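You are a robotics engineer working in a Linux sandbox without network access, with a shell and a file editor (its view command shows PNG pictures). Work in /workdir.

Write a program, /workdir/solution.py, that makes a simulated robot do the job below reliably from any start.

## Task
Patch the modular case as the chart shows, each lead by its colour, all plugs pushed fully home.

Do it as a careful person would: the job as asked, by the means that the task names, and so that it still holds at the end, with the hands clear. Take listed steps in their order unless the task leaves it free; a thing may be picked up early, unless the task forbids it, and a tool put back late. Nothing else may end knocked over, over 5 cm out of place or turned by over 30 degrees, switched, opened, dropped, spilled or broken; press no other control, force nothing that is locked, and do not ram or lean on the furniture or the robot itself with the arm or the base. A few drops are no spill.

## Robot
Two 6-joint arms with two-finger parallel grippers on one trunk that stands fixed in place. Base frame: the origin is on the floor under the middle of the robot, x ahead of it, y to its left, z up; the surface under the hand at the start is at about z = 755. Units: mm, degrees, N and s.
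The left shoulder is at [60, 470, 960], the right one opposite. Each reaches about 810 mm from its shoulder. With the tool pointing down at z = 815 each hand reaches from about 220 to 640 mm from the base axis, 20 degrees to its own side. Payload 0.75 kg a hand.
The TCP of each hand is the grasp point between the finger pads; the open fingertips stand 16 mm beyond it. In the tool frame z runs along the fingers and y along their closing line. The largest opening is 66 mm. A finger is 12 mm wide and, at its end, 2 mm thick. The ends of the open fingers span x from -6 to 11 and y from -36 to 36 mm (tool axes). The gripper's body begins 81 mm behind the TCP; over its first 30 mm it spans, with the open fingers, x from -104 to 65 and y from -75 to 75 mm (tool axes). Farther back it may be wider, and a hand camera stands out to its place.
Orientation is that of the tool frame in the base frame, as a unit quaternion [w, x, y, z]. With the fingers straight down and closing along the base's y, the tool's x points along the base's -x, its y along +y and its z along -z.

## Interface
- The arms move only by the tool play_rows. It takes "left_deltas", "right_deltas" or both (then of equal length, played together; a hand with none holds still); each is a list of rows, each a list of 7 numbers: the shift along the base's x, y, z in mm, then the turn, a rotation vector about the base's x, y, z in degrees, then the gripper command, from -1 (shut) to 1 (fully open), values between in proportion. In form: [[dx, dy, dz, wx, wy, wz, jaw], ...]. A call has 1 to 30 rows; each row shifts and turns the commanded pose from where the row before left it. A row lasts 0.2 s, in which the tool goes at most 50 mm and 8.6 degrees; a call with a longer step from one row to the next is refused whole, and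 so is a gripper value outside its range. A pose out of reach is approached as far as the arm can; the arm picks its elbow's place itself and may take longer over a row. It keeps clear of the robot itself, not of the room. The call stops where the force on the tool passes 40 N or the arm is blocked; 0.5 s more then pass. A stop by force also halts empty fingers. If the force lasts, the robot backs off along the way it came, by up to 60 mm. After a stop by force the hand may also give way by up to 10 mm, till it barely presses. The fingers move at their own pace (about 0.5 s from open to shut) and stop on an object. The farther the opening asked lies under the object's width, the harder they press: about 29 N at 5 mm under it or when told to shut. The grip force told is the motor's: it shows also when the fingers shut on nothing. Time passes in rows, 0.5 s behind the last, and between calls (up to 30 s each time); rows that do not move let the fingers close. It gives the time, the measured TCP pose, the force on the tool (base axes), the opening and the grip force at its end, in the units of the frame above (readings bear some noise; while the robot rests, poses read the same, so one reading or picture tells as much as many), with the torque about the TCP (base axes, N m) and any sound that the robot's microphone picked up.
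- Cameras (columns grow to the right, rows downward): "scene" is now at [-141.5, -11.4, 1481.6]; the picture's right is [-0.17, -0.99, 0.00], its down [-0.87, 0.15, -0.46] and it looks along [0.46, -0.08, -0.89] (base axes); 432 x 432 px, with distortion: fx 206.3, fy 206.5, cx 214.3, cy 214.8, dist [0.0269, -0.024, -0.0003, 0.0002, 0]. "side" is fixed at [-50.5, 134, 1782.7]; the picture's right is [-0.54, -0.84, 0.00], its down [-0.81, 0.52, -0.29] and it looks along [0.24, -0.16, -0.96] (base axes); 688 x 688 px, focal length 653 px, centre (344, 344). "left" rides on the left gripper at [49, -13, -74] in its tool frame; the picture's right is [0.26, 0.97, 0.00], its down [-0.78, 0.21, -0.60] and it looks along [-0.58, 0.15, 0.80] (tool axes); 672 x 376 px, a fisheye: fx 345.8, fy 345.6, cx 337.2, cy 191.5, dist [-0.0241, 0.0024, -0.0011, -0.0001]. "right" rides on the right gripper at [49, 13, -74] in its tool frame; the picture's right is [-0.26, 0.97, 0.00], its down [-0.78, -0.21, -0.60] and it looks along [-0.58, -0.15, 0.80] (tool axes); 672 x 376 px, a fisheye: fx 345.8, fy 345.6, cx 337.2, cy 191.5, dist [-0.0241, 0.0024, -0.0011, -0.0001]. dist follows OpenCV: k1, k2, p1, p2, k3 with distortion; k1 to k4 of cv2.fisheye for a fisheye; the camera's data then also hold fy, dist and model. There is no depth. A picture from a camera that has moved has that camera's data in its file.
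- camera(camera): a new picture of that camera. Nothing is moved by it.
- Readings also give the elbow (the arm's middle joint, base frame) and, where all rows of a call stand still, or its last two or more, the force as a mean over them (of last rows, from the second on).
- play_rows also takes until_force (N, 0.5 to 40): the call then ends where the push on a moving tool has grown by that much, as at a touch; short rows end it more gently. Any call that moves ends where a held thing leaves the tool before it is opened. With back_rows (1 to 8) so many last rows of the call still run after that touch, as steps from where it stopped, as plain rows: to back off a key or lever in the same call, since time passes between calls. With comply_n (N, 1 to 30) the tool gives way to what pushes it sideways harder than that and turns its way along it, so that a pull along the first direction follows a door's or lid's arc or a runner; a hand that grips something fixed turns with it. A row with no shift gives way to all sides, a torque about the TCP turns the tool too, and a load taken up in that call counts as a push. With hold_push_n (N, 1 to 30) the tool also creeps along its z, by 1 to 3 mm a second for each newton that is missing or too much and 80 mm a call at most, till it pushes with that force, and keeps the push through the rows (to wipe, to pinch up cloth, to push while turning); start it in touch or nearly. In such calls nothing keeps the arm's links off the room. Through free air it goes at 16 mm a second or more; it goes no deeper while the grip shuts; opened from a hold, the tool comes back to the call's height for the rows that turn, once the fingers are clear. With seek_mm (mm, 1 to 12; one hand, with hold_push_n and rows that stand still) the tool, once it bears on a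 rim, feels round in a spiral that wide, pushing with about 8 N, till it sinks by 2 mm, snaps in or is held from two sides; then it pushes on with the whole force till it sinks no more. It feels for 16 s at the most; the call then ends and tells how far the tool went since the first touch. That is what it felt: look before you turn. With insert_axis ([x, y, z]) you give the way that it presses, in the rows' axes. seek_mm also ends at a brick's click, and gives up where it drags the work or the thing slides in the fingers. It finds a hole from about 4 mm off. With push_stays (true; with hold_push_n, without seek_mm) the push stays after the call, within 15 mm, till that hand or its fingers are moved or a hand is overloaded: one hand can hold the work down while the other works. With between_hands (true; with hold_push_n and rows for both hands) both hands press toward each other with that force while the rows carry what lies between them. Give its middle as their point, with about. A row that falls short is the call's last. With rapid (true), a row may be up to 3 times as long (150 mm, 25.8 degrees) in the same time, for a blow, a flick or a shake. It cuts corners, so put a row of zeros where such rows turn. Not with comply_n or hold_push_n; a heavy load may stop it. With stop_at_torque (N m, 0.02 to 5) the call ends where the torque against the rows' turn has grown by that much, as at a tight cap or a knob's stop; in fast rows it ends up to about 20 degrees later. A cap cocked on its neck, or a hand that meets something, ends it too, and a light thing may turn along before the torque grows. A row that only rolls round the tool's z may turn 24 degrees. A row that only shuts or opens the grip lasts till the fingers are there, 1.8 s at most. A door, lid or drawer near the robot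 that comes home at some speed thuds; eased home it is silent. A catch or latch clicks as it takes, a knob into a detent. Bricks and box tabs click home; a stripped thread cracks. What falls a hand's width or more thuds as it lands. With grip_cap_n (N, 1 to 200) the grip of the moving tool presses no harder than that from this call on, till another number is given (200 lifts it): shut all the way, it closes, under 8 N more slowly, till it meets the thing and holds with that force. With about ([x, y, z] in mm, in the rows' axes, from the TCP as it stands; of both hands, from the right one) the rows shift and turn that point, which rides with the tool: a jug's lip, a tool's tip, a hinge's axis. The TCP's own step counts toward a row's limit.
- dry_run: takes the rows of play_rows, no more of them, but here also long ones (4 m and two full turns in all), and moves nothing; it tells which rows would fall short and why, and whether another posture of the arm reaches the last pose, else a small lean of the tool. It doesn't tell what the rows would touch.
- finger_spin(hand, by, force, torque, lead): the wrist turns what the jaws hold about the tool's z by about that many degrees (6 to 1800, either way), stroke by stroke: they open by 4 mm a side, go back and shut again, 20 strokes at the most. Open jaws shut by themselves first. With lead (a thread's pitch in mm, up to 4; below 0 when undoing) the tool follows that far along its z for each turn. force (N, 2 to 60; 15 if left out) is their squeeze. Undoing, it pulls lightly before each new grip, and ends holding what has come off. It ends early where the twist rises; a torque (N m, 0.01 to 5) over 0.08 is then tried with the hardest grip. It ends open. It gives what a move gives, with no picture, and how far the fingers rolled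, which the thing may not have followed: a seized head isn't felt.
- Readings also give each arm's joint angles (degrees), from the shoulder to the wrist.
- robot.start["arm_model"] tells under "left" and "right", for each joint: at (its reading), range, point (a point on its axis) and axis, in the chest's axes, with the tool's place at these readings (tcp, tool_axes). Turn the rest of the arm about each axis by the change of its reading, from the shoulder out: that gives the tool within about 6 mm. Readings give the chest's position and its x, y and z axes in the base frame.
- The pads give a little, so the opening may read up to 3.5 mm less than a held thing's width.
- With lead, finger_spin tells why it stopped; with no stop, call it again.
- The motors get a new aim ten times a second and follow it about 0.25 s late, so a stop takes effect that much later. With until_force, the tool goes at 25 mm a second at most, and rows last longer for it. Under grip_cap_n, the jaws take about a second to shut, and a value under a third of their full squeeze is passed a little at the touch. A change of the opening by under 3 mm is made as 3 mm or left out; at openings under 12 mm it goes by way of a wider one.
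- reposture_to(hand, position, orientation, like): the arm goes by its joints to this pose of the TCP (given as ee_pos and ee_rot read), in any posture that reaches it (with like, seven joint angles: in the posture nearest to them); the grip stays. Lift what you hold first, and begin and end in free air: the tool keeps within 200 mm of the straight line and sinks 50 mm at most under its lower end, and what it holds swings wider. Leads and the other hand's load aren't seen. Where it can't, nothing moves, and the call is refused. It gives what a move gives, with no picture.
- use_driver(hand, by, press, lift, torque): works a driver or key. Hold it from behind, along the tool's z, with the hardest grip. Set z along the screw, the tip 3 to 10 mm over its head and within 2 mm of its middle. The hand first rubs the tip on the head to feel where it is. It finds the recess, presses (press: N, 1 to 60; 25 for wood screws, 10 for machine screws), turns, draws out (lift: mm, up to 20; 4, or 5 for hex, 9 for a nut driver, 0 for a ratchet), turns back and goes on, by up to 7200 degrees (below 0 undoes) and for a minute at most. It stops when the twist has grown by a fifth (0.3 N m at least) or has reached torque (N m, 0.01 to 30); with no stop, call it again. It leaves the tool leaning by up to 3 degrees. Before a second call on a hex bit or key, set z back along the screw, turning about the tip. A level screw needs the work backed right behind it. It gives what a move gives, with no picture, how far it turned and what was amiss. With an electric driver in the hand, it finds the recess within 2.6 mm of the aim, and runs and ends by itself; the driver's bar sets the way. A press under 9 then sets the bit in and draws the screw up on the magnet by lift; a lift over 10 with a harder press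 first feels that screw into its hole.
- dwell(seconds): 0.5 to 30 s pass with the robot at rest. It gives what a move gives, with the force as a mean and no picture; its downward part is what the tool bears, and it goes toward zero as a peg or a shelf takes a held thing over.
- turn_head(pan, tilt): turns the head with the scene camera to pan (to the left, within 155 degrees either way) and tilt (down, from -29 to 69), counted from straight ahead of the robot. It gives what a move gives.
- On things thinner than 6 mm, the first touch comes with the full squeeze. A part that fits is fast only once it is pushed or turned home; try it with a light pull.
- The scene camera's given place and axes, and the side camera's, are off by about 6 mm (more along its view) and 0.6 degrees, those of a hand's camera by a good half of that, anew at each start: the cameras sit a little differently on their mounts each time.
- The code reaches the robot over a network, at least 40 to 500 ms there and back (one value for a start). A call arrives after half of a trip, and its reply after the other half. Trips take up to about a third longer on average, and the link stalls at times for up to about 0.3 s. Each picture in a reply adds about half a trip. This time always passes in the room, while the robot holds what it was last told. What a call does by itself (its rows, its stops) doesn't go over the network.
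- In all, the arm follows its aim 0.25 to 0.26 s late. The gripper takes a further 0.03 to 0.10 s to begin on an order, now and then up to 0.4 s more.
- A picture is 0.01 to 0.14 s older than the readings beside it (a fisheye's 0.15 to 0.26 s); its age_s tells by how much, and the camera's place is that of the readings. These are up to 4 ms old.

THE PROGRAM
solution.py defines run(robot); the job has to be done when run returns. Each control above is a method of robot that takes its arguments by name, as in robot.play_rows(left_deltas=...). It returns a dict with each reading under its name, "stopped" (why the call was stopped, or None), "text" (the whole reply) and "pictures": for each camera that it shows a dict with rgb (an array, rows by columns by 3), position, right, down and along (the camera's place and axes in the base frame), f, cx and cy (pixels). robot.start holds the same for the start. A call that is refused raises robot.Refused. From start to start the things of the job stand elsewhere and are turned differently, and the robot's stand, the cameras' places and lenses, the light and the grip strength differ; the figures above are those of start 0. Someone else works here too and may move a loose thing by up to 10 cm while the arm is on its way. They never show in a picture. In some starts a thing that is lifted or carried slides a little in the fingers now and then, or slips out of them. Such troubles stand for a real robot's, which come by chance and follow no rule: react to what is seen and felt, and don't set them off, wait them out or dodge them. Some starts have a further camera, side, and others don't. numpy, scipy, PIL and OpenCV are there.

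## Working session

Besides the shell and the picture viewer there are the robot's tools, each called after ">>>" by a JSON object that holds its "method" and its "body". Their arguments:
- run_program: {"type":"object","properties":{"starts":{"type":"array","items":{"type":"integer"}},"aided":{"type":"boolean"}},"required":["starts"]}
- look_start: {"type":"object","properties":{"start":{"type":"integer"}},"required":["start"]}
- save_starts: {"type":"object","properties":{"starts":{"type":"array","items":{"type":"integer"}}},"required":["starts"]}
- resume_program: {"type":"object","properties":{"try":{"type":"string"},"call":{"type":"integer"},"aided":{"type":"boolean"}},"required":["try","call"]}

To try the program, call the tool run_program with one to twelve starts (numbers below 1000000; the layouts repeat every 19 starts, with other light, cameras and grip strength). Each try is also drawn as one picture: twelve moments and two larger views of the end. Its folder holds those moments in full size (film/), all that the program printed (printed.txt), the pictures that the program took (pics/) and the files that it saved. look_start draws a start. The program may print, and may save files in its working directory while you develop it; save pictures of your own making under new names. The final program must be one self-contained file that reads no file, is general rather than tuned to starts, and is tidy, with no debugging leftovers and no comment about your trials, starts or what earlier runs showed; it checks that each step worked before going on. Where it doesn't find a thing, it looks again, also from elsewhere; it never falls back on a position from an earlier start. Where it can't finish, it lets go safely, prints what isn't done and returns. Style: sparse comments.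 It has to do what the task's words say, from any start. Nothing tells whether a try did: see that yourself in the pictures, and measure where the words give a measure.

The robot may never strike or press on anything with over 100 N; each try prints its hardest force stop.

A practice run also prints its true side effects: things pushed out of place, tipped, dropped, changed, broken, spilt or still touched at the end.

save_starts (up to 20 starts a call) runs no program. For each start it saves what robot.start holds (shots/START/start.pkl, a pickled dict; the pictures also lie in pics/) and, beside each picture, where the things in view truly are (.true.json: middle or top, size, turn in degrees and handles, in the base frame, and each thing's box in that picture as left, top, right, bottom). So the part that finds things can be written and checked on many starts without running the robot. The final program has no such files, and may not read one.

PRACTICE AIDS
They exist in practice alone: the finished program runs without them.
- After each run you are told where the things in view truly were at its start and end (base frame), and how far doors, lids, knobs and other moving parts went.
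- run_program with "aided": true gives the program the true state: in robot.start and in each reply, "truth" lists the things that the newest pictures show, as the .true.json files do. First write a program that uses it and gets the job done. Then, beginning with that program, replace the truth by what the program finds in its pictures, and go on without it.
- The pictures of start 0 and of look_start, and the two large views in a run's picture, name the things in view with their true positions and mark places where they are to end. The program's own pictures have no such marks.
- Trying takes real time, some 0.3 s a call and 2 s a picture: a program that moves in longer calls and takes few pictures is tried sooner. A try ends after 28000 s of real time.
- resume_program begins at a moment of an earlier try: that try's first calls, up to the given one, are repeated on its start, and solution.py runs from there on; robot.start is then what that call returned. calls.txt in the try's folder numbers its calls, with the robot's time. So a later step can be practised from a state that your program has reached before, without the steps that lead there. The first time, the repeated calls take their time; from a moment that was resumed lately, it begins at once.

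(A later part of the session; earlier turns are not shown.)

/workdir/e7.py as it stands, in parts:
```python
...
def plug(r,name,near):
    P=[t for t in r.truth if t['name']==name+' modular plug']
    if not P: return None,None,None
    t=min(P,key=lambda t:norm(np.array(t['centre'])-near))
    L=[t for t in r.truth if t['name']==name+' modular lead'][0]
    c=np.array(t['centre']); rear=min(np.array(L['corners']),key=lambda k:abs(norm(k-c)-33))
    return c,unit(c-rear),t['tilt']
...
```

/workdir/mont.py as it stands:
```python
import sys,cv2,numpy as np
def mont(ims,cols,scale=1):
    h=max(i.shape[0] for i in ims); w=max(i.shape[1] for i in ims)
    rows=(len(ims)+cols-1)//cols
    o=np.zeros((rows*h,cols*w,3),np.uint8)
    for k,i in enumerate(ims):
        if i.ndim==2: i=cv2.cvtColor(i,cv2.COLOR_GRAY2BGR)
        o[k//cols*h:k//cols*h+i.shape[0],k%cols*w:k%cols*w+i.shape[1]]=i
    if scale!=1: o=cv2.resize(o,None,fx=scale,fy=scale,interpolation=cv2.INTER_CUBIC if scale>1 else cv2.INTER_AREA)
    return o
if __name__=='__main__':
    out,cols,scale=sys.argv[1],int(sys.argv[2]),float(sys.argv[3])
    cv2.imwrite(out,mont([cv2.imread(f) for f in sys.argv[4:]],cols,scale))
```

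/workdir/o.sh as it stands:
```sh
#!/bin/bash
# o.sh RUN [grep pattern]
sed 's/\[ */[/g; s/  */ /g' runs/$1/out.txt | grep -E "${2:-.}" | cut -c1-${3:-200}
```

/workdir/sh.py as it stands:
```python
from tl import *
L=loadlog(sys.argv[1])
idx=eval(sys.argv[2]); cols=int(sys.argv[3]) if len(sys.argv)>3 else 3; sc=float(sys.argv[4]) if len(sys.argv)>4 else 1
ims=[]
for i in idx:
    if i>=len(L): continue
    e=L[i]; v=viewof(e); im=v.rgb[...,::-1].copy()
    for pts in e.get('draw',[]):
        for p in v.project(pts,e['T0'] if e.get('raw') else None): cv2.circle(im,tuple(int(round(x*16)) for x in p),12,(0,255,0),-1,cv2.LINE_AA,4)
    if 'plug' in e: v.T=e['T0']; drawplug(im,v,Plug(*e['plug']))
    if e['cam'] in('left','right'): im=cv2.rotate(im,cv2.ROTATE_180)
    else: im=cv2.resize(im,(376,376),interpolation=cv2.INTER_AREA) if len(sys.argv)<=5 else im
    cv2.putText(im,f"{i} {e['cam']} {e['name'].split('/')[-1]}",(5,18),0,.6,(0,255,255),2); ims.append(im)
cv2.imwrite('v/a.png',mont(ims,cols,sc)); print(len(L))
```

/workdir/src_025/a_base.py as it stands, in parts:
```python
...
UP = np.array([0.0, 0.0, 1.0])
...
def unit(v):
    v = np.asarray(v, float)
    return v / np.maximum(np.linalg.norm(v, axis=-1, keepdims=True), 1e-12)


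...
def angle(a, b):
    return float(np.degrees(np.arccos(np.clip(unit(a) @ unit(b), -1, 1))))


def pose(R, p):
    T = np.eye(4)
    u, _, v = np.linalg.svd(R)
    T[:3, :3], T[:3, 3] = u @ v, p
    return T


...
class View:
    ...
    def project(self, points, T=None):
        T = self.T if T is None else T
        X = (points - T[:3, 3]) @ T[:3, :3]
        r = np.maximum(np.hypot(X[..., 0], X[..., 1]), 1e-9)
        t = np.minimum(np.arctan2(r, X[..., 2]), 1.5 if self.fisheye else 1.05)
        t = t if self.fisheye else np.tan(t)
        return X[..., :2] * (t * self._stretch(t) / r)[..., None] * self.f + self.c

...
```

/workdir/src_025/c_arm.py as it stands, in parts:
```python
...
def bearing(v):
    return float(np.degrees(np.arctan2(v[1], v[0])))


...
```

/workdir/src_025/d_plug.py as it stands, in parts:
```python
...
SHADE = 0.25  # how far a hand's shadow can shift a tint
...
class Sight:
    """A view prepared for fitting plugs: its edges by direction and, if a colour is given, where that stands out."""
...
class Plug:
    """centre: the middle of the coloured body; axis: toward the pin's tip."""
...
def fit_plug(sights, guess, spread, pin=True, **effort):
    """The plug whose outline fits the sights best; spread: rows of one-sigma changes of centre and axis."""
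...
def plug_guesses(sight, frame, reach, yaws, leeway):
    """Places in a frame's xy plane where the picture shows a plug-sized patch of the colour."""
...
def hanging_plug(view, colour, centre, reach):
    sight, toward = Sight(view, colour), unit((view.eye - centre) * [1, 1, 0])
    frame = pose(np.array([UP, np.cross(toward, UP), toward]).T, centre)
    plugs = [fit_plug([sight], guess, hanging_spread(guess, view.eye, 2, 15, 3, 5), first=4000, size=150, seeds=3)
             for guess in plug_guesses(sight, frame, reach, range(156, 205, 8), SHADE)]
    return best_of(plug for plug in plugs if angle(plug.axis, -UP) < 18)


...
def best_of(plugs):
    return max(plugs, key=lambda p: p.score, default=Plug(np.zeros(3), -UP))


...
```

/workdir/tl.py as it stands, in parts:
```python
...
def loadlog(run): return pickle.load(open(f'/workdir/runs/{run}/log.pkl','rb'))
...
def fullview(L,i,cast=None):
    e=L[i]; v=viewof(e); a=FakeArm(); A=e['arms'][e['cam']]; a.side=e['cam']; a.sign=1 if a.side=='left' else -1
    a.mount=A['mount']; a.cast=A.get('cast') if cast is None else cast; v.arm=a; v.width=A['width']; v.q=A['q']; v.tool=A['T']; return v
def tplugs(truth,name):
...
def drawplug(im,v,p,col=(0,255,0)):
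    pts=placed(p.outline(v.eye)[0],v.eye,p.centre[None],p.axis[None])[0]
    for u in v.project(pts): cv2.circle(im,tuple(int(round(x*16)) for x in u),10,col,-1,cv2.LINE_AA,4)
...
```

View /workdir/v/a.png

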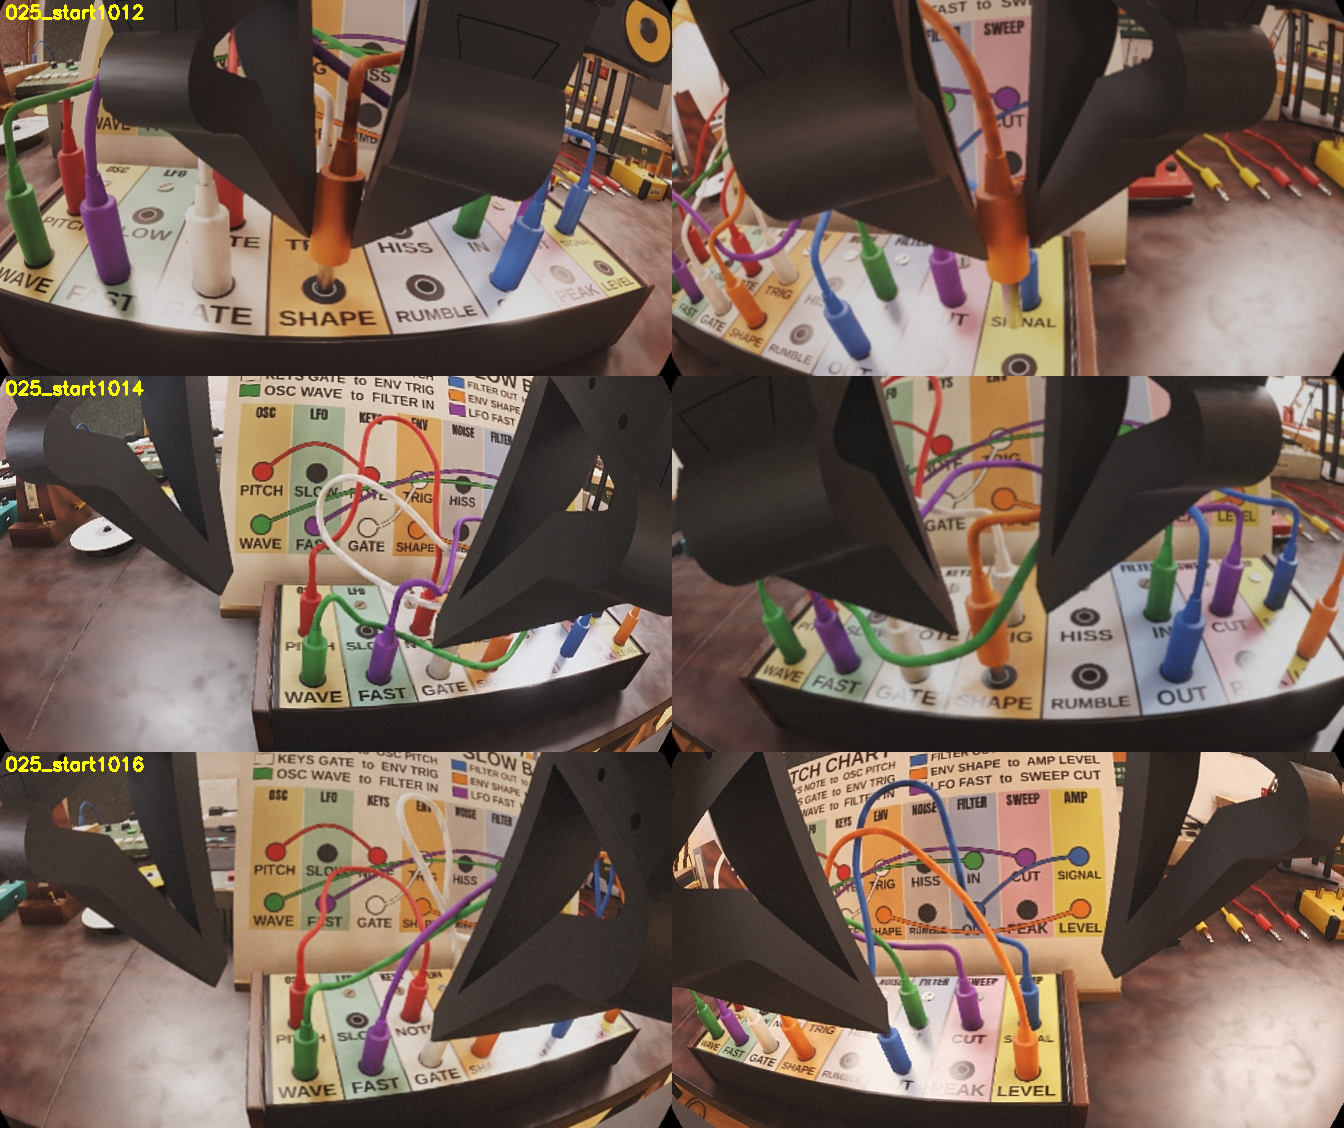

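```bash
cd /workdir && for r in 28 21; do echo == $r; ./o.sh 024_start$r "PLAN|FAULT|lead:|state|UNDONE|>>|done" 150 | grep -v "heard: snap" | head -70; done
```

```text
== 28
PLAN {'red': 'lifted', 'white': 'met', 'purple': 'pivoted'} [295.7 -45.2 807.7]
#65 t=93 p19 state red [] []
#81 t=112 p22 state red ['l'] []
#81 FAULT lifted red left
red lead: the held thing left the tool
#83 t=115 p22 state red ['l'] []
#112 t=162 p27 state red ['l'] []
#147 t=211 p37 state red ['l', 'r'] []
#179 t=247 p42 state red ['r'] [(1, 0)]
#222 t=295 p48 done red [('red', [29, 98, 102], 164)] [[-4, 3, 812], [-5, 3, 813]]
#224 t=296 p49 state white [] []
#240 t=314 p52 state white ['r'] []
#273 t=361 p62 state white ['r', 'l'] []
#273 FAULT met white right
white lead: the held thing left the tool
#275 t=365 p62 state white ['r', 'l'] []
white lead: the hanging plug was not seen at rest
#307 t=403 p74 state white ['l'] []
white lead: the hanging plug was not seen at rest
#339 t=438 p86 state white ['l'] []
white lead: the hanging plug was not seen at rest
#371 t=474 p98 state white ['l'] []
white lead: the hanging plug was not seen at rest
#403 t=510 p110 state white ['l'] []
white lead: the hanging plug was not seen at rest
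#435 t=544 p122 state white ['l'] []
white lead: the hanging plug was not seen at rest
#467 t=580 p134 state white ['l'] []
white lead: the hanging plug was not seen at rest
#508 t=642 p146 done white [('red', [29, 98, 103], 164)] [[23, 247, 762], [3, 148, 762]]
#510 t=643 p147 state green [] []
#526 t=660 p150 state green ['l'] []
#557 t=706 p159 state green ['l', 'r'] []
#600 t=754 p165 state green ['l'] [(1, 5)]
#644 t=804 p171 done green [('red', [29, 98, 103], 164), ('green', [-3, 40, 86], 124)] [[-3, 3, 812], [-5, 3, 812]]
#646 t=805 p172 state purple [] []
#663 t=823 p175 state purple ['r'] []
#669 FAULT pivoted purple right
 >>#670 ['heard: thud']
purple lead: the held thing left the tool
#671 t=836 p176 state purple ['r'] []
purple lead: the lead was not found where a hand can take it
#738 t=971 p195 state purple [] []
purple lead: the lead was not found where a hand can take it
#804 t=1101 p214 state purple [] []
purple lead: the lead was not found where a hand can take it
#870 t=1229 p233 state purple [] []
purple lead: the lead was not found where a hand can take it
#936 t=1356 p252 state purple [] []
purple lead: the lead was not found where a hand can take it
#1002 t=1485 p271 state purple [] []
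purple lead: the lead was not found where a hand can take it
#1068 t=1614 p290 state purple [] []
purple lead: the lead was not found where a hand can take it
#1140 t=1754 p309 done purple [('red', [-34, 102, 68], 85), ('green', [-39, 42, 47], 61)] []
#1142 t=1755 p310 state blue [] []
#1158 t=1773 p313 state blue ['r'] []
#1194 t=1823 p323 state blue ['r', 'l'] []
 >>#1202 ["right hand out of reach, approached as far as the arm can: row 5 (row 5: the arm can't take that pose from this posture; short by 14.0 mm a
blue lead: the pin did not go into its jack
#1213 t=1844 p327 state blue ['r', 'l'] []
blue lead: a plug sat badly in the fingers
#1225 t=1865 p330 state blue ['l'] []
blue lead: the hanging plug was not seen at rest
#1257 t=1898 p342 state blue ['l'] []
blue lead: the hanging plug was not seen at rest
 self.note("state", colour, keys)
== 21
PLAN {'red': 'over1', 'green': 'waiting'} [357.1 -0.2 806.6]
#65 t=90 p19 state red [] []
#81 t=108 p22 state red ['l'] []
#116 t=155 p33 state red ['l', 'r'] []
#118 FAULT over1 red left
red lead: the held thing left the tool
#120 t=162 p33 state red ['l', 'r'] []
red lead: the hanging plug was not seen at rest
#153 t=202 p45 state red ['r'] []
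red lead: the hanging plug was not seen at rest
#185 t=236 p57 state red ['r'] []
red lead: the hanging plug was not seen at rest
#217 t=270 p69 state red ['r'] []
red lead: the hanging plug was not seen at rest
#249 t=304 p81 state red ['r'] []
red lead: the hanging plug was not seen at rest
#281 t=339 p93 state red ['r'] []
red lead: the hanging plug was not seen at rest
#313 t=373 p105 state red ['r'] []
red lead: the hanging plug was not seen at rest
#354 t=432 p117 done red [] [[42, -228, 762], [34, -171, 767]]
#356 t=433 p118 state white [] []
#372 t=450 p121 state white ['r'] []
#409 t=500 p133 state white ['r', 'l'] []
#439 t=535 p138 state white ['l'] [(1, 3)]
#501 t=601 p145 done white [('white', [24, 68, 95], 139)] [[1, 0, 812], [1, 0, 812]]
#503 t=602 p146 state green [] []
#519 t=619 p149 state green ['l'] []
#558 t=670 p161 state green ['l', 'r'] []
#602 t=716 p167 state green ['r'] [(0, 0)]
#602 FAULT waiting green right
green lead: the held thing left the tool
#604 t=719 p167 state green ['r'] [(0, 0)]
 >>#627 ['stopped in row 6 (left hand): the force on the tool passed its limit at 40 N (the readings are from after the stop); the commanded pose is n
green lead: the robot stopped in row 6 (left hand): the force on the tool passed its limit at 40 N (the readings are from after the stop)
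#627 t=749 p169 state green ['l'] []
 >>#628 ['heard: pop']
#667 t=797 p182 state green ['l', 'r'] []
#712 t=845 p188 state green ['l'] [(1, 5)]
#758 t=892 p194 done green [('white', [35, 79, 68], 87), ('green', [29, 37, 82], 115)] [[0, 0, 813], [0, 0, 812]]
#760 t=893 p195 state purple [] []
#776 t=910 p198 state purple ['r'] []
#809 t=956 p207 state purple ['r', 'l'] []
#852 t=1002 p213 state purple ['r'] [(0, 1)]
#896 t=1046 p219 done purple [('white', [35, 80, 61], 78), ('green', [35, 38, 73], 99), ('purple', [31, 4, 77], 101)] []
#898 t=1048 p220 state blue [] []
#914 t=1064 p223 state blue ['r'] []
#945 t=1108 p232 state blue ['r', 'l'] []
#978 t=1145 p237 state blue ['l'] [(1, 7)]
#1011 t=1179 p242 done blue [('white', [35, 80, 61], 78), ('green', [35, 38, 73], 99), ('blue', [-17, -111, 98], 150), ('purple', [31, 4, 77], 101)] [
#1013 t=1180 p243 state orange [] []
#1029 t=1197 p246 state orange ['l'] []
#1061 t=1242 p255 state orange ['l', 'r'] []
#1106 t=1292 p261 state orange ['r'] [(0, 3)]
#1152 t=1339 p267 done orange [('white', [36, 80, 60], 78), ('green', [35, 38, 73], 99), ('blue', [-18, -113, 95], 143), ('orange', [3, -63, 91], 137)
#1173 t=1367 p273 state red [] []
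red lead: the plug is no longer where it was seen
#1228 t=1473 p289 state red [] []
 >>#1298 ['stopped in row 1 (right hand): the force on the tool passed its limit at 42 N (the readings are from after the stop); the commanded pose is
red lead: the robot stopped in row 1 (right hand): the force on the tool passed its limit at 42 N (the readings are from after the stop)
#1298 t=1603 p307 state red [] []
 >>#1370 ['stopped in row 1 (right hand): the force on the tool passed its limit at 43 N (the readings are from after the stop); the commanded pose is
red lead: the robot stopped in row 1 (right hand): the force on the tool passed its limit at 43 N (the readings are from after the stop)
#1370 t=1731 p326 state red [] []
 >>#1437 ['stopped in row 1 (right hand): the force on the tool passed its limit at 40 N (the readings are from after the stop); the commanded pose is
red lead: the robot stopped in row 1 (right hand): the force on the tool passed its limit at 40 N (the readings are from after the stop)
#1437 t=1856 p343 state red [] []
 >>#1502 ['stopped in row 1 (right hand): the force on the tool passed its limit at 40 N (the readings are from after the stop); the commanded pose is
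red lead: the robot stopped in row 1 (right hand): the force on the tool passed its limit at 40 N (the readings are from after the stop)
 self.note("state", colour, keys)
```

```bash
cd /workdir && ./o.sh 024_start28 "p6[3-9] |p7[0-5] " 170; python3 sh.py 024_start28 "[62,63,64,65,73,74]" 2 0.9
```

```text
#280 t=371 p63 case [-0.3 1. -0.4 0.1 -0. -0.1]
#283 t=374 p64 held l 0.64 n2 slant 22.8 c=[0.2 -0.1 14.7] tip=[17.6 -0.5 56.2] (own 0.64 alone 0.65 22.7 0.1) w=12.7 | T z=942 err=[5.3 -0.9 1. ] tilt 4.3/3
#288 t=382 p65 hanging [0.29 c=[74.3 19.8 917.9] ax=[0.07, -0.17, -0.98]] | T z=927 err=[-33.9 -8.9 -18.9] tilt 10.8/46 [-55.4 22.3 8.4]
#290 t=384 p66 hanging [0.33 c=[68.6 26.3 979.9] ax=[0.27, 0.11, -0.96]] | T z=926 err=[-32.6 12.3 44.3] tilt 17.0/44 [-61.1 28.8 70.4]
#292 t=387 p67 hanging [0.31 c=[76.7 -14.2 927.4] ax=[0.02, -0.19, -0.98]] | T z=926 err=[-31.1 -32.1 -8.4] tilt 11.1/45 [-53.1 -11.6 18. ]
#294 t=389 p68 hanging [0.23 c=[76.7 -11.2 899.1] ax=[0.14, -0.03, -0.99]] | T z=926 err=[-32.9 -30.5 -36.8] tilt 8.1/46 [-53.1 -8.7 -10.4]
#296 t=391 p69 hanging [0.25 c=[72.8 9.8 910.8] ax=[0.05, -0.05, -1.0]] | T z=926 err=[-38.7 -11.7 -25.2] tilt 4.2/47 [-57. 12.3 1.3]
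#298 t=393 p70 hanging [0.29 c=[74.3 35.4 912.3] ax=[0.14, -0.19, -0.97]] | T z=926 err=[-36.3 12.5 -23.4] tilt 13.7/47 [-55.4 38. 2.8]
#300 t=395 p71 hanging [0.30 c=[71.9 50.6 907.9] ax=[0.11, -0.22, -0.97]] | T z=926 err=[-38.9 27.4 -27.7] tilt 14.2/47 [-57.8 53.1 -1.5]
#302 t=397 p72 hanging [0.33 c=[77.4 21.1 917.2] ax=[0.04, -0.19, -0.98]] | T z=926 err=[-34.2 -1.8 -18.6] tilt 11.2/47 [-52.4 23.6 7.7]
#304 t=399 p73 hanging [0.32 c=[75.2 13. 919.8] ax=[-0.02, -0.18, -0.98]] | T z=926 err=[-36.9 -9.8 -16. ] tilt 10.5/47 [-54.5 15.5 10.3]
#306 t=401 p74 hanging [0.28 c=[77.6 10.1 920.7] ax=[0.03, -0.13, -0.99]] | T z=926 err=[-34.1 -12.2 -15.2] tilt 7.7/47 [-52.2 12.6 11.2]
#307 t=403 p74 state white ['l'] []
#312 t=409 p75 case [-0.3 0.6 0.1 0. 0. -0. ]
355
```

View /workdir/v/a.png

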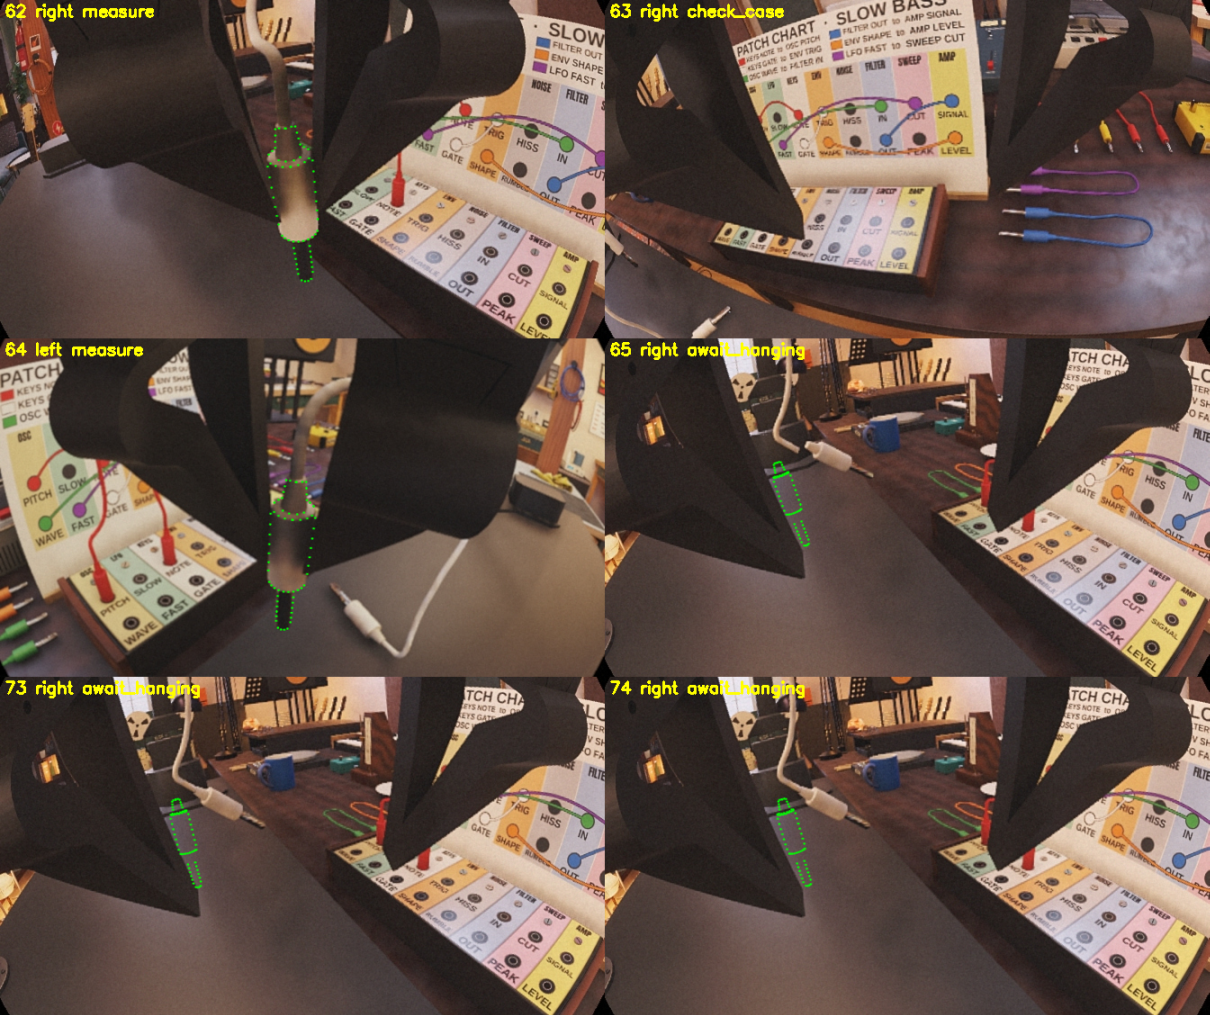

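```bash
cd /workdir && python3 - <<'E'
from tl import *
L=loadlog('024_start28')
for i in range(176,196):
    e=L[i]; print(i,e['cam'],e['name'],[(t['name'],t['centre'],t.get('tilt')) for t in e['truth'] or [] if 'purple' in t['name']])
E
python3 sh.py 024_start28 "[176,177,178,179,180,181]" 2 0.9
```

```text
176 right pivot/pivot/measure [('purple modular lead', [318.0, -325.0, 836.0], None)]
177 left patch/recover/check_case [('purple modular lead', [306.0, -325.0, 766.0], None)]
178 left hover/search/survey [('purple modular lead', [306.0, -325.0, 766.0], None)]
179 right hover/search/survey [('purple modular lead', [306.0, -325.0, 766.0], None)]
180 left hover/search/survey [('purple modular lead', [306.0, -325.0, 766.0], None)]
181 left hover/search/survey [('purple modular lead', [306.0, -325.0, 766.0], None)]
182 left hover/search/survey [('purple modular lead', [306.0, -325.0, 766.0], None)]
183 left hover/search/survey [('purple modular lead', [306.0, -325.0, 766.0], None)]
184 left hover/search/survey [('purple modular lead', [306.0, -325.0, 766.0], None)]
185 left hover/search/survey [('purple modular lead', [306.0, -325.0, 766.0], None)]
186 left hover/search/survey [('purple modular lead', [306.0, -325.0, 766.0], None)]
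187 left hover/search/survey [('purple modular lead', [306.0, -325.0, 766.0], None)]
188 right hover/search/survey [('purple modular lead', [306.0, -325.0, 766.0], None)]
189 right hover/search/survey [('purple modular lead', [306.0, -325.0, 766.0], None)]
190 right hover/search/survey [('purple modular lead', [306.0, -325.0, 766.0], None)]
191 right hover/search/survey [('purple modular lead', [306.0, -325.0, 766.0], None)]
192 right hover/search/survey [('purple modular lead', [306.0, -325.0, 766.0], None)]
193 right hover/search/survey [('purple modular lead', [306.0, -325.0, 766.0], None)]
194 right hover/search/survey [('purple modular lead', [306.0, -325.0, 766.0], None)]
195 right hover/search/survey [('purple modular lead', [306.0, -325.0, 766.0], None)]
355
```

View /workdir/v/a.png

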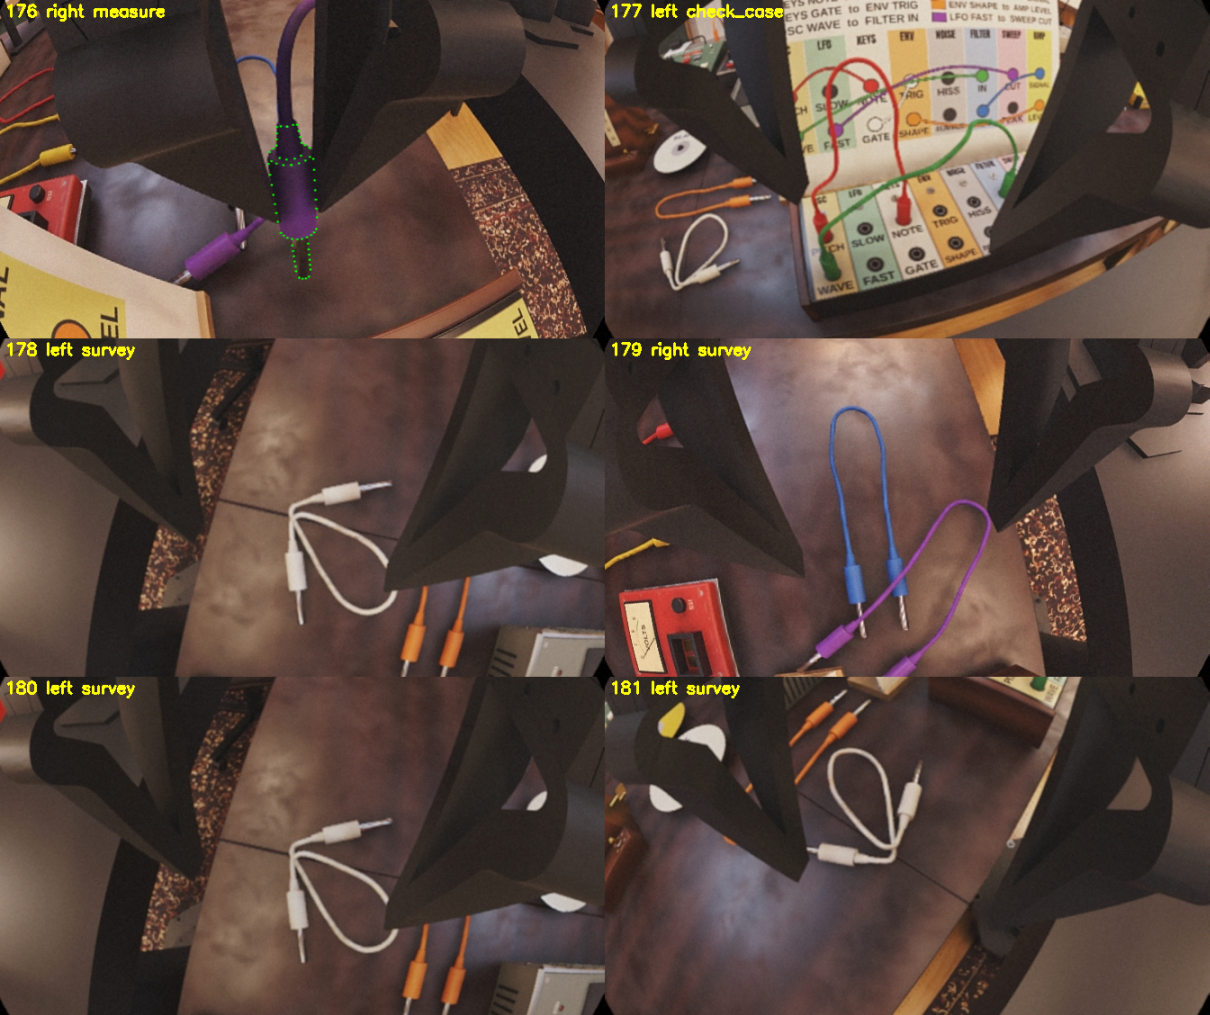

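```bash
cd /workdir && for r in 24 22 29; do echo == $r; ./o.sh 024_start$r "PLAN|FAULT|lead:|UNDONE|>>" 110 | grep -v "heard: snap" | uniq -c | head -30; done; for r in 28 21 24 22 29; do echo $r; ./o.sh 024_start$r " hanging " 200 | awk '{print $3, $5, $(NF-3), $(NF-4),$(NF-5)}' | grep -o "^p[0-9]*\|[0-9.]*/[0-9]*" | paste - - | awk -F'[/\t]' '$3>14{printf "%s:%s ",$1,$3}' | cut -c1-700; echo; done
```

```text
== 24
      1 PLAN {'white': 'hung', 'blue': 'over2'} [410.4 -4.3 806.6]
      1  >>#153 ['stopped in row 2 (left hand): the force on the tool passed its limit at 40 N (the readings are from 
      1 #252 FAULT hung white right
      1  >>#253 ['heard: thud']
      1 white lead: the held thing left the tool
      1 white lead: the hanging plug was not seen at rest
      1 white lead: the hanging plug was lost from sight
      1 white lead: the hanging plug was not seen at rest
      3 white lead: the hanging plug was lost from sight
      1 white lead: the hanging plug was not seen at rest
      1 green lead: the panel is not seen where it was
      1  >>#625 ['stopped in row 1 (right hand): the force on the tool passed its limit at 40 N (the readings are from
      1 green lead: the robot stopped in row 1 (right hand): the force on the tool passed its limit at 40 N (the readi
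      1 green lead: the pin did not go into its jack
      1  >>#682 ['stopped in row 6 (right hand): the force on the tool passed its limit at 40 N (the readings are from
      1 green lead: the robot stopped in row 6 (right hand): the force on the tool passed its limit at 40 N (the readi
      4 green lead: no jack is within reach
      1 purple lead: the plug is no longer where it was seen
      6 purple lead: the lead was not found where a hand can take it
== 22
      1 PLAN {'red': 'pivoted', 'green': 'over2', 'orange': 'over1'} [358. -50.6 806.6]
      1 #87 FAULT pivoted red left
      1 red lead: the held thing left the tool
      1 #481 FAULT over2 green right
      1 green lead: the held thing left the tool
      1  >>#505 ['stopped in row 6 (left hand): the force on the tool passed its limit at 40 N (the readings are from 
      1 green lead: the robot stopped in row 6 (left hand): the force on the tool passed its limit at 40 N (the readin
      1  >>#506 ['stopped in row 7 (left hand): the force on the tool passed its limit at 40 N (the readings are from 
      1 green lead: the robot stopped in row 7 (left hand): the force on the tool passed its limit at 40 N (the readin
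      1  >>#507 ['heard: pop']
      5 green lead: the hanging plug was not seen at rest
      1 orange lead: the hanging plug was lost from sight
      1 orange lead: the fingers missed the plug
      1 #1049 FAULT over1 orange left
      1 orange lead: the held thing left the tool
      1 orange lead: the hanging plug was not seen at rest
      1 orange lead: the hanging plug was lost from sight
      3 orange lead: the hanging plug was not seen at rest
      8 green lead: the hanging plug was not seen at rest
      1 orange lead: the hanging plug was not seen at rest
== 29
      1 PLAN {'red': 'waiting', 'orange': 'hung'} [446.3 -58.3 806.6]
      1  >>#89 ['left hand out of reach, approached as far as the arm can: row 14 (row 14: joint 5 at its end (1 is at
      1 #160 FAULT waiting red left
      1  >>#161 ['heard: thud']
      1 red lead: the held thing left the tool
      1  >>#188 ['heard: pop', 'stopped in row 4 (right hand): the arm was blocked; the commanded pose is now the meas
      1 red lead: the robot stopped in row 4 (right hand): the arm was blocked
      1  >>#198 ['right hand out of reach, approached as far as the arm can: row 8 (row 8: the arm is stretched; short
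      6 red lead: the hanging plug was not seen at rest
      1  >>#422 ['right hand out of reach, approached as far as the arm can: row 14 (row 14: joint 5 at its end (1 is 
      1  >>#540 ['left hand out of reach, approached as far as the arm can: row 15 (row 15: joint 5 at its end (1 is a
      1  >>#694 ['right hand out of reach, approached as far as the arm can: row 14 (row 14: joint 5 at its end (1 is 
      1  >>#836 ['right hand out of reach, approached as far as the arm can: row 14 (row 14: joint 5 at its end (1 is 
      1  >>#983 ['left hand out of reach, approached as far as the arm can: row 16 (row 16: joint 5 at its end (1 is a
      1 #985 FAULT hung orange left
      1  >>#986 ['heard: thud, thud, thud']
      1 orange lead: the held thing left the tool
      2 orange lead: the lead was not found where a hand can take it
      1 orange lead: the plug is no longer where it was seen
      2 orange lead: the lead was not found where a hand can take it
28
p65:46 p66:44 p67:45 p68:46 p69:47 p70:47 p71:47 p72:47 p73:47 p74:47 p77:47 p78:47 p79:47 p80:47 p81:47 p82:47 p83:47 p84:47 p85:47 p86:47 p89:47 p90:47 p91:47 p92:47 p93:47 p94:47 p95:47 p96:47 p97:47 p98:47 p101:47 p102:47 p103:47 p104:47 p105:47 p106:47 p107:47 p108:47 p109:47 p110:47 p113:47 p114:47 p115:47 p116:47 p117:47 p118:47 p119:47 p120:47 p121:47 p122:47 p125:47 p126:47 p127:47 p128:47 p129:47 p130:47 p131:47 p132:47 p133:47 p134:47 p137:47 p138:47 p139:47 p140:47 p141:47 p142:47 p143:47 p144:47 p145:47 p146:47 p333:26 p334:27 p335:27 p336:27 p337:27 p338:27 p339:27 p340:27 p341:27 p342:27 p345:27 p346:27 p347:27 p348:27 p349:27 p350:27 p351:27 p352:27 p353:27 p354:27 

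21
p36:45 p37:45 p38:45 p39:45 p40:45 p41:45 p42:45 p43:45 p44:45 p45:45 p48:45 p49:45 p50:45 p51:45 p52:45 p53:45 p54:45 p55:45 p56:45 p57:45 p60:45 p61:45 p62:45 p63:45 p64:45 p65:45 p66:45 p67:45 p68:45 p69:45 p72:45 p73:45 p74:45 p75:45 p76:45 p77:45 p78:45 p79:45 p80:45 p81:45 p84:45 p85:45 p86:45 p87:45 p88:45 p89:45 p90:45 p91:45 p92:45 p93:45 p96:45 p97:45 p98:45 p99:45 p100:45 p101:45 p102:45 p103:45 p104:45 p105:45 p108:45 p109:45 p110:45 p111:45 p112:45 p113:45 p114:45 p115:45 p116:45 p117:45 p174:17 p175:15 p176:15 p177:15 2.1:p226 3.4:p227 3.1:p248 6.5:p249 4.8:p250 

24
p65:39 p66:38 p67:38 p68:38 p69:38 p70:38 p71:38 p72:38 p73:38 p74:38 p77:38 p78:38 p83:38 p84:38 p85:38 p86:38 p87:38 p88:38 p89:38 p90:38 p91:38 p92:38 p95:38 p96:38 p101:38 p102:38 p107:38 p108:38 p109:38 p110:38 p115:38 p116:38 p117:38 p118:38 p119:38 p120:38 p121:38 p122:38 p123:38 p124:38 

22
p102:24 p103:18 p104:17 p105:18 p106:21 p107:21 p108:22 p109:21 p110:21 p111:20 p114:20 p115:20 p116:20 p117:20 p118:20 p119:20 p120:20 p121:20 p122:20 p123:20 p126:20 p127:20 p128:20 p129:20 p130:20 p131:20 p132:20 p133:20 p134:20 p135:20 p138:20 p139:20 p140:20 p141:20 p142:20 p143:20 p144:20 p145:20 p146:20 p147:20 p150:20 p151:20 p152:20 p153:20 p154:20 p155:20 p156:20 p157:20 p158:20 p159:20 1.1:p190 1.3:p191 1.4:p214 2.4:p215 3.6:p220 2.8:p221 2.4:p227 5.1:p228 5.2:p236 16.3:p237 16.6:p238 17.0:p239 16.3:p240 16.8:p241 16.4:p242 17.0:p243 16.5:p244 17.4:p245 16.4:p248 11.5:p249 12.3:p250 9.3:p251 8.9:p256 13.5:p257 13.3:p258 14.0:p259 13.7:p260 13.6:p261 13.7:p262 14.0:p263 13.4:p264 1

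29
p44:24 p45:24 p46:22 p47:20 p48:20 p49:20 p50:21 p51:22 p52:22 p53:22 p56:21 p57:21 p58:21 p59:21 p60:21 p61:21 p62:21 p63:21 p64:21 p65:21 p68:21 p69:21 p70:21 p71:21 p72:21 p73:21 p74:21 p75:21 p76:21 p77:21 p80:21 p81:21 p82:21 p83:21 p84:21 p85:21 p86:21 p87:21 p88:21 p89:21 p92:21 p93:21 p94:21 p95:21 p96:21 p97:21 p98:21 p99:21 p100:21 p101:21 p104:21 p105:21 p106:21 p107:21 p108:21 p109:21 p110:21 p111:21 p112:21 p113:21 3.6:p199 4.9:p200 5.2:p201 
```

```bash
cd /workdir && cat tl.py | head -70; python3 - <<'E'
from tl import *
for r,idx in (('28',[66,80,333,345]),('21',[36,50]),('24',[65,77,79,80,81,82]),('22',[106,120,237,256]),('29',[50,60])):
    L=loadlog('024_start'+r)
    for i in idx:
        e=L[i]; print(r,i,e['cam'],e['name'].split('/')[-1],e['colour'],[(t['centre'],t.get('tilt'),t.get('turn') or t.get('yaw')) for t in e['truth'] if t['name']==e['colour']+' modular plug'])
print([t for t in e['truth'] if t['name'].startswith(e['colour'])])
E
```

```text
import glob,pickle,json,time,sys,os
for f in sorted(glob.glob('/workdir/src/[a-y]_*.py')): exec(compile(open(f).read(),f,'exec'))
from mont import mont
np.set_printoptions(precision=2,suppress=True,linewidth=200)
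def loadv(path):
    p=json.load(open(path[:-4]+'.json')); p['rgb']=cv2.imread(path)[...,::-1].copy(); return View(p)
def save(path,rgb): cv2.imwrite(path,np.ascontiguousarray(rgb[...,::-1]) if rgb.ndim==3 else rgb)
def quatR(q): return Rotation.from_quat([q[1],q[2],q[3],q[0]]).as_matrix()
OFF={0:(0,0),1:(50,-50),2:(50,50),3:(50,0),4:(50,-100),5:(100,50),6:(100,50),7:(0,-150),8:(-50,-100),9:(0,0),10:(150,0),11:(150,0),12:(100,50),13:(50,-50),14:(-50,-50),15:(50,50),16:(0,-50),17:(50,-100),18:(0,0)}
def loadlog(run): return pickle.load(open(f'/workdir/runs/{run}/log.pkl','rb'))
def viewof(e,key='T'):
    sh=dict(e['shot'])
    if 'rgb' not in sh: sh['rgb']=cv2.imdecode(sh['jpg'],1)[...,::-1].copy()
    v=View(sh); v.T=e[key]; return v
class FakeArm: pass
def fullview(L,i,cast=None):
    e=L[i]; v=viewof(e); a=FakeArm(); A=e['arms'][e['cam']]; a.side=e['cam']; a.sign=1 if a.side=='left' else -1
    a.mount=A['mount']; a.cast=A.get('cast') if cast is None else cast; v.arm=a; v.width=A['width']; v.q=A['q']; v.tool=A['T']; return v
def tplugs(truth,name):
    P=[t for t in truth or [] if t['name']==name+' modular plug']; L=[t for t in truth or [] if t['name']==name+' modular lead']; out=[]
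    for t in P:
        c=np.array(t['centre']); d=None
        if L and 'corners' in L[0]:
            rear=min(np.array(L[0]['corners']),key=lambda k:abs(norm(k-c)-33))
            if abs(norm(rear-c)-33)<3: d=unit(c-rear)
        out.append((c,d,t['tilt']))
    return out
def drawplug(im,v,p,col=(0,255,0)):
    pts=placed(p.outline(v.eye)[0],v.eye,p.centre[None],p.axis[None])[0]
    for u in v.project(pts): cv2.circle(im,tuple(int(round(x*16)) for x in u),10,col,-1,cv2.LINE_AA,4)
class _U(pickle.Unpickler):
    def persistent_load(s,n): return None if n=='spy' else globals()[n]
def loadck(path): return _U(open(path,'rb')).load()
28 66 right await_hanging white [([104.0, 15.0, 926.0], 44, -17.0), ([116.0, 47.0, 1139.0], 1, -30.0)]
28 80 right await_hanging white [([112.0, 21.0, 926.0], 47, -18.0), ([118.0, 44.0, 1142.0], 1, -30.0)]
28 333 right await_hanging blue [([116.0, 48.0, 1141.0], 0, -164.0), ([131.0, 18.0, 922.0], 26, 110.0)]
28 345 right await_hanging blue [([118.0, 49.0, 1146.0], 1, -165.0), ([129.0, 23.0, 922.0], 27, 110.0)]
21 36 left await_hanging red [([134.0, -22.0, 930.0], 45, 167.0), ([135.0, -47.0, 1147.0], 0, -148.0)]
21 50 left await_hanging red [([134.0, -21.0, 919.0], 45, 166.0), ([135.0, -46.0, 1137.0], 1, -147.0)]
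24 65 right await_hanging white [([134.0, 47.0, 1131.0], 2, -85.0), ([135.0, 9.0, 905.0], 39, 63.0)]
24 77 right await_hanging white [([135.0, 48.0, 1148.0], 1, -85.0), ([136.0, 12.0, 922.0], 38, 61.0)]
24 79 right take_hanging white [([135.0, 48.0, 1148.0], 1, -85.0), ([136.0, 12.0, 922.0], 38, 61.0)]
24 80 right take_hanging white [([135.0, 48.0, 1148.0], 1, -85.0), ([136.0, 12.0, 922.0], 38, 61.0)]Traceback (most recent call last):
  File "<stdin>", line 5, in <module>
KeyError: 'colour'
```

```bash
cd /workdir && cat > t39.py <<'E'
from tl import *
def hanging_spread(plug, eye, across, depth, height, degrees):
    sight = unit(plug.centre - eye)
    side, tip = unit(np.cross(UP, sight)), np.radians(degrees)
    first = unit(np.cross(plug.axis, sight))
    return [[*(side * across), 0, 0, 0], [*(sight * depth), 0, 0, 0], [0, 0, height, 0, 0, 0],
            [0, 0, 0, *(first * tip)], [0, 0, 0, *(np.cross(first, plug.axis) * tip)]]
def bent_plug(view,colour,centre,reach):
    sight, toward = Sight(view, colour), unit((view.eye - centre) * [1, 1, 0])
    frame = pose(np.array([UP, np.cross(toward, UP), toward]).T, centre)
    G=list(plug_guesses(sight, frame, reach, range(116, 245, 8), SHADE))
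    guesses=[Plug(g.centre,g.axis+k*toward) for g in G[:4] for k in (-0.7,0,0.7)]
    plugs=[fit_plug([sight], g, hanging_spread(g, view.eye, 3, 18, 4, 14), first=4000, size=200, seeds=2) for g in guesses]
    return best_of(p for p in plugs if angle(p.axis,-UP)<65),len(G)
if __name__=='__main__':
  ims=[]
  for r,idx in (('28',[66,80,333,345]),('21',[36,50]),('24',[65,77]),('22',[106,120,237,256]),('29',[50,60]),('32',[25,52])):
    L=loadlog('024_start'+r)
    for i in idx:
        e=L[i]
        if 'await' not in e['name']: continue
        v=fullview(L,i); v.T=e['T0']; H=e['arms']['left' if e['cam']=='right' else 'right']['T']
        centre=H[:3,3]-55*unit(H[:3,0]*[1,1,0])-255*UP
        t=time.time(); p,n=bent_plug(v,e['colour'],centre,70); t=time.time()-t; s=hanging_plug(v,e['colour'],centre,70)
        T=[k for k in tplugs(e['truth'],e['colour']) if k[0][2]<1000]
        print(r,i,e['colour'],n,f'{t:.1f}s straight {s.score:.2f} bent {p.score:.2f} tilt {angle(p.axis,-UP):.0f} dir {bearing(p.axis):.0f}',*[(p.centre+10*p.axis-c,tilt,None if d is None else round(angle(d,p.axis))) for c,d,tilt in T])
        im=v.rgb[...,::-1].copy(); drawplug(im,v,p); u=v.project(centre).astype(int); im=cv2.copyMakeBorder(im,100,100,100,100,0)[u[1]:u[1]+200,u[0]:u[0]+200]
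        ims.append(cv2.rotate(im,cv2.ROTATE_180))
  cv2.imwrite('v/a.png',mont(ims,5,1.3))
E
python3 t39.py
```

```text
28 66 white 6 0.8s straight 0.33 bent 0.64 tilt 49 dir 19 (array([13.57,  2.17,  4.95]), 44, None)
28 80 white 4 0.8s straight 0.34 bent 0.60 tilt 46 dir 6 (array([ 3.73, -7.55,  0.32]), 47, None)
28 333 blue 3 0.6s straight 0.46 bent 0.58 tilt 36 dir -160 (array([-12.54,   3.34,   1.52]), 26, None)
28 345 blue 2 0.5s straight 0.43 bent 0.55 tilt 26 dir 173 (array([ 3.63, -2.79,  0.01]), 27, None)
21 36 red 8 0.8s straight 0.43 bent 0.53 tilt 37 dir 6 (array([  5.73, -24.3 ,  -7.58]), 45, None)
21 50 red 5 0.8s straight 0.35 bent 0.55 tilt 46 dir -49 (array([ 0.47, -7.97, -1.33]), 45, None)
24 65 white 5 0.7s straight 0.39 bent 0.59 tilt 36 dir 29 (array([ 3.3 , -1.81, -2.25]), 39, None)
24 77 white 6 0.7s straight 0.46 bent 0.56 tilt 35 dir 30 (array([ 2.83, -1.03, -0.99]), 38, None)
22 106 green 3 0.6s straight 0.30 bent 0.62 tilt 24 dir 45 (array([ 24.82, -10.1 ,   3.2 ]), 21, None)
22 120 green 2 0.4s straight 0.27 bent 0.62 tilt 20 dir 48 (array([ 0.21, -1.19,  1.37]), 20, None)
22 237 orange 7 0.7s straight 0.37 bent 0.59 tilt 48 dir -100 (array([ 0.13, -0.88, -0.06]), 47, None)
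22 256 orange 7 0.7s straight 0.40 bent 0.60 tilt 48 dir -99 (array([ 0.81, -2.34, -0.65]), 47, None)
29 50 red 8 0.7s straight 0.40 bent 0.64 tilt 19 dir -6 (array([-3.37,  1.51,  1.73]), 21, None)
29 60 red 7 0.8s straight 0.35 bent 0.64 tilt 21 dir -3 (array([ 1.62, -0.94,  0.69]), 21, None)
32 25 red 3 0.6s straight 0.62 bent 0.62 tilt 4 dir 79 (array([ 0.45,  2.49, -1.85]), 3, None)
```

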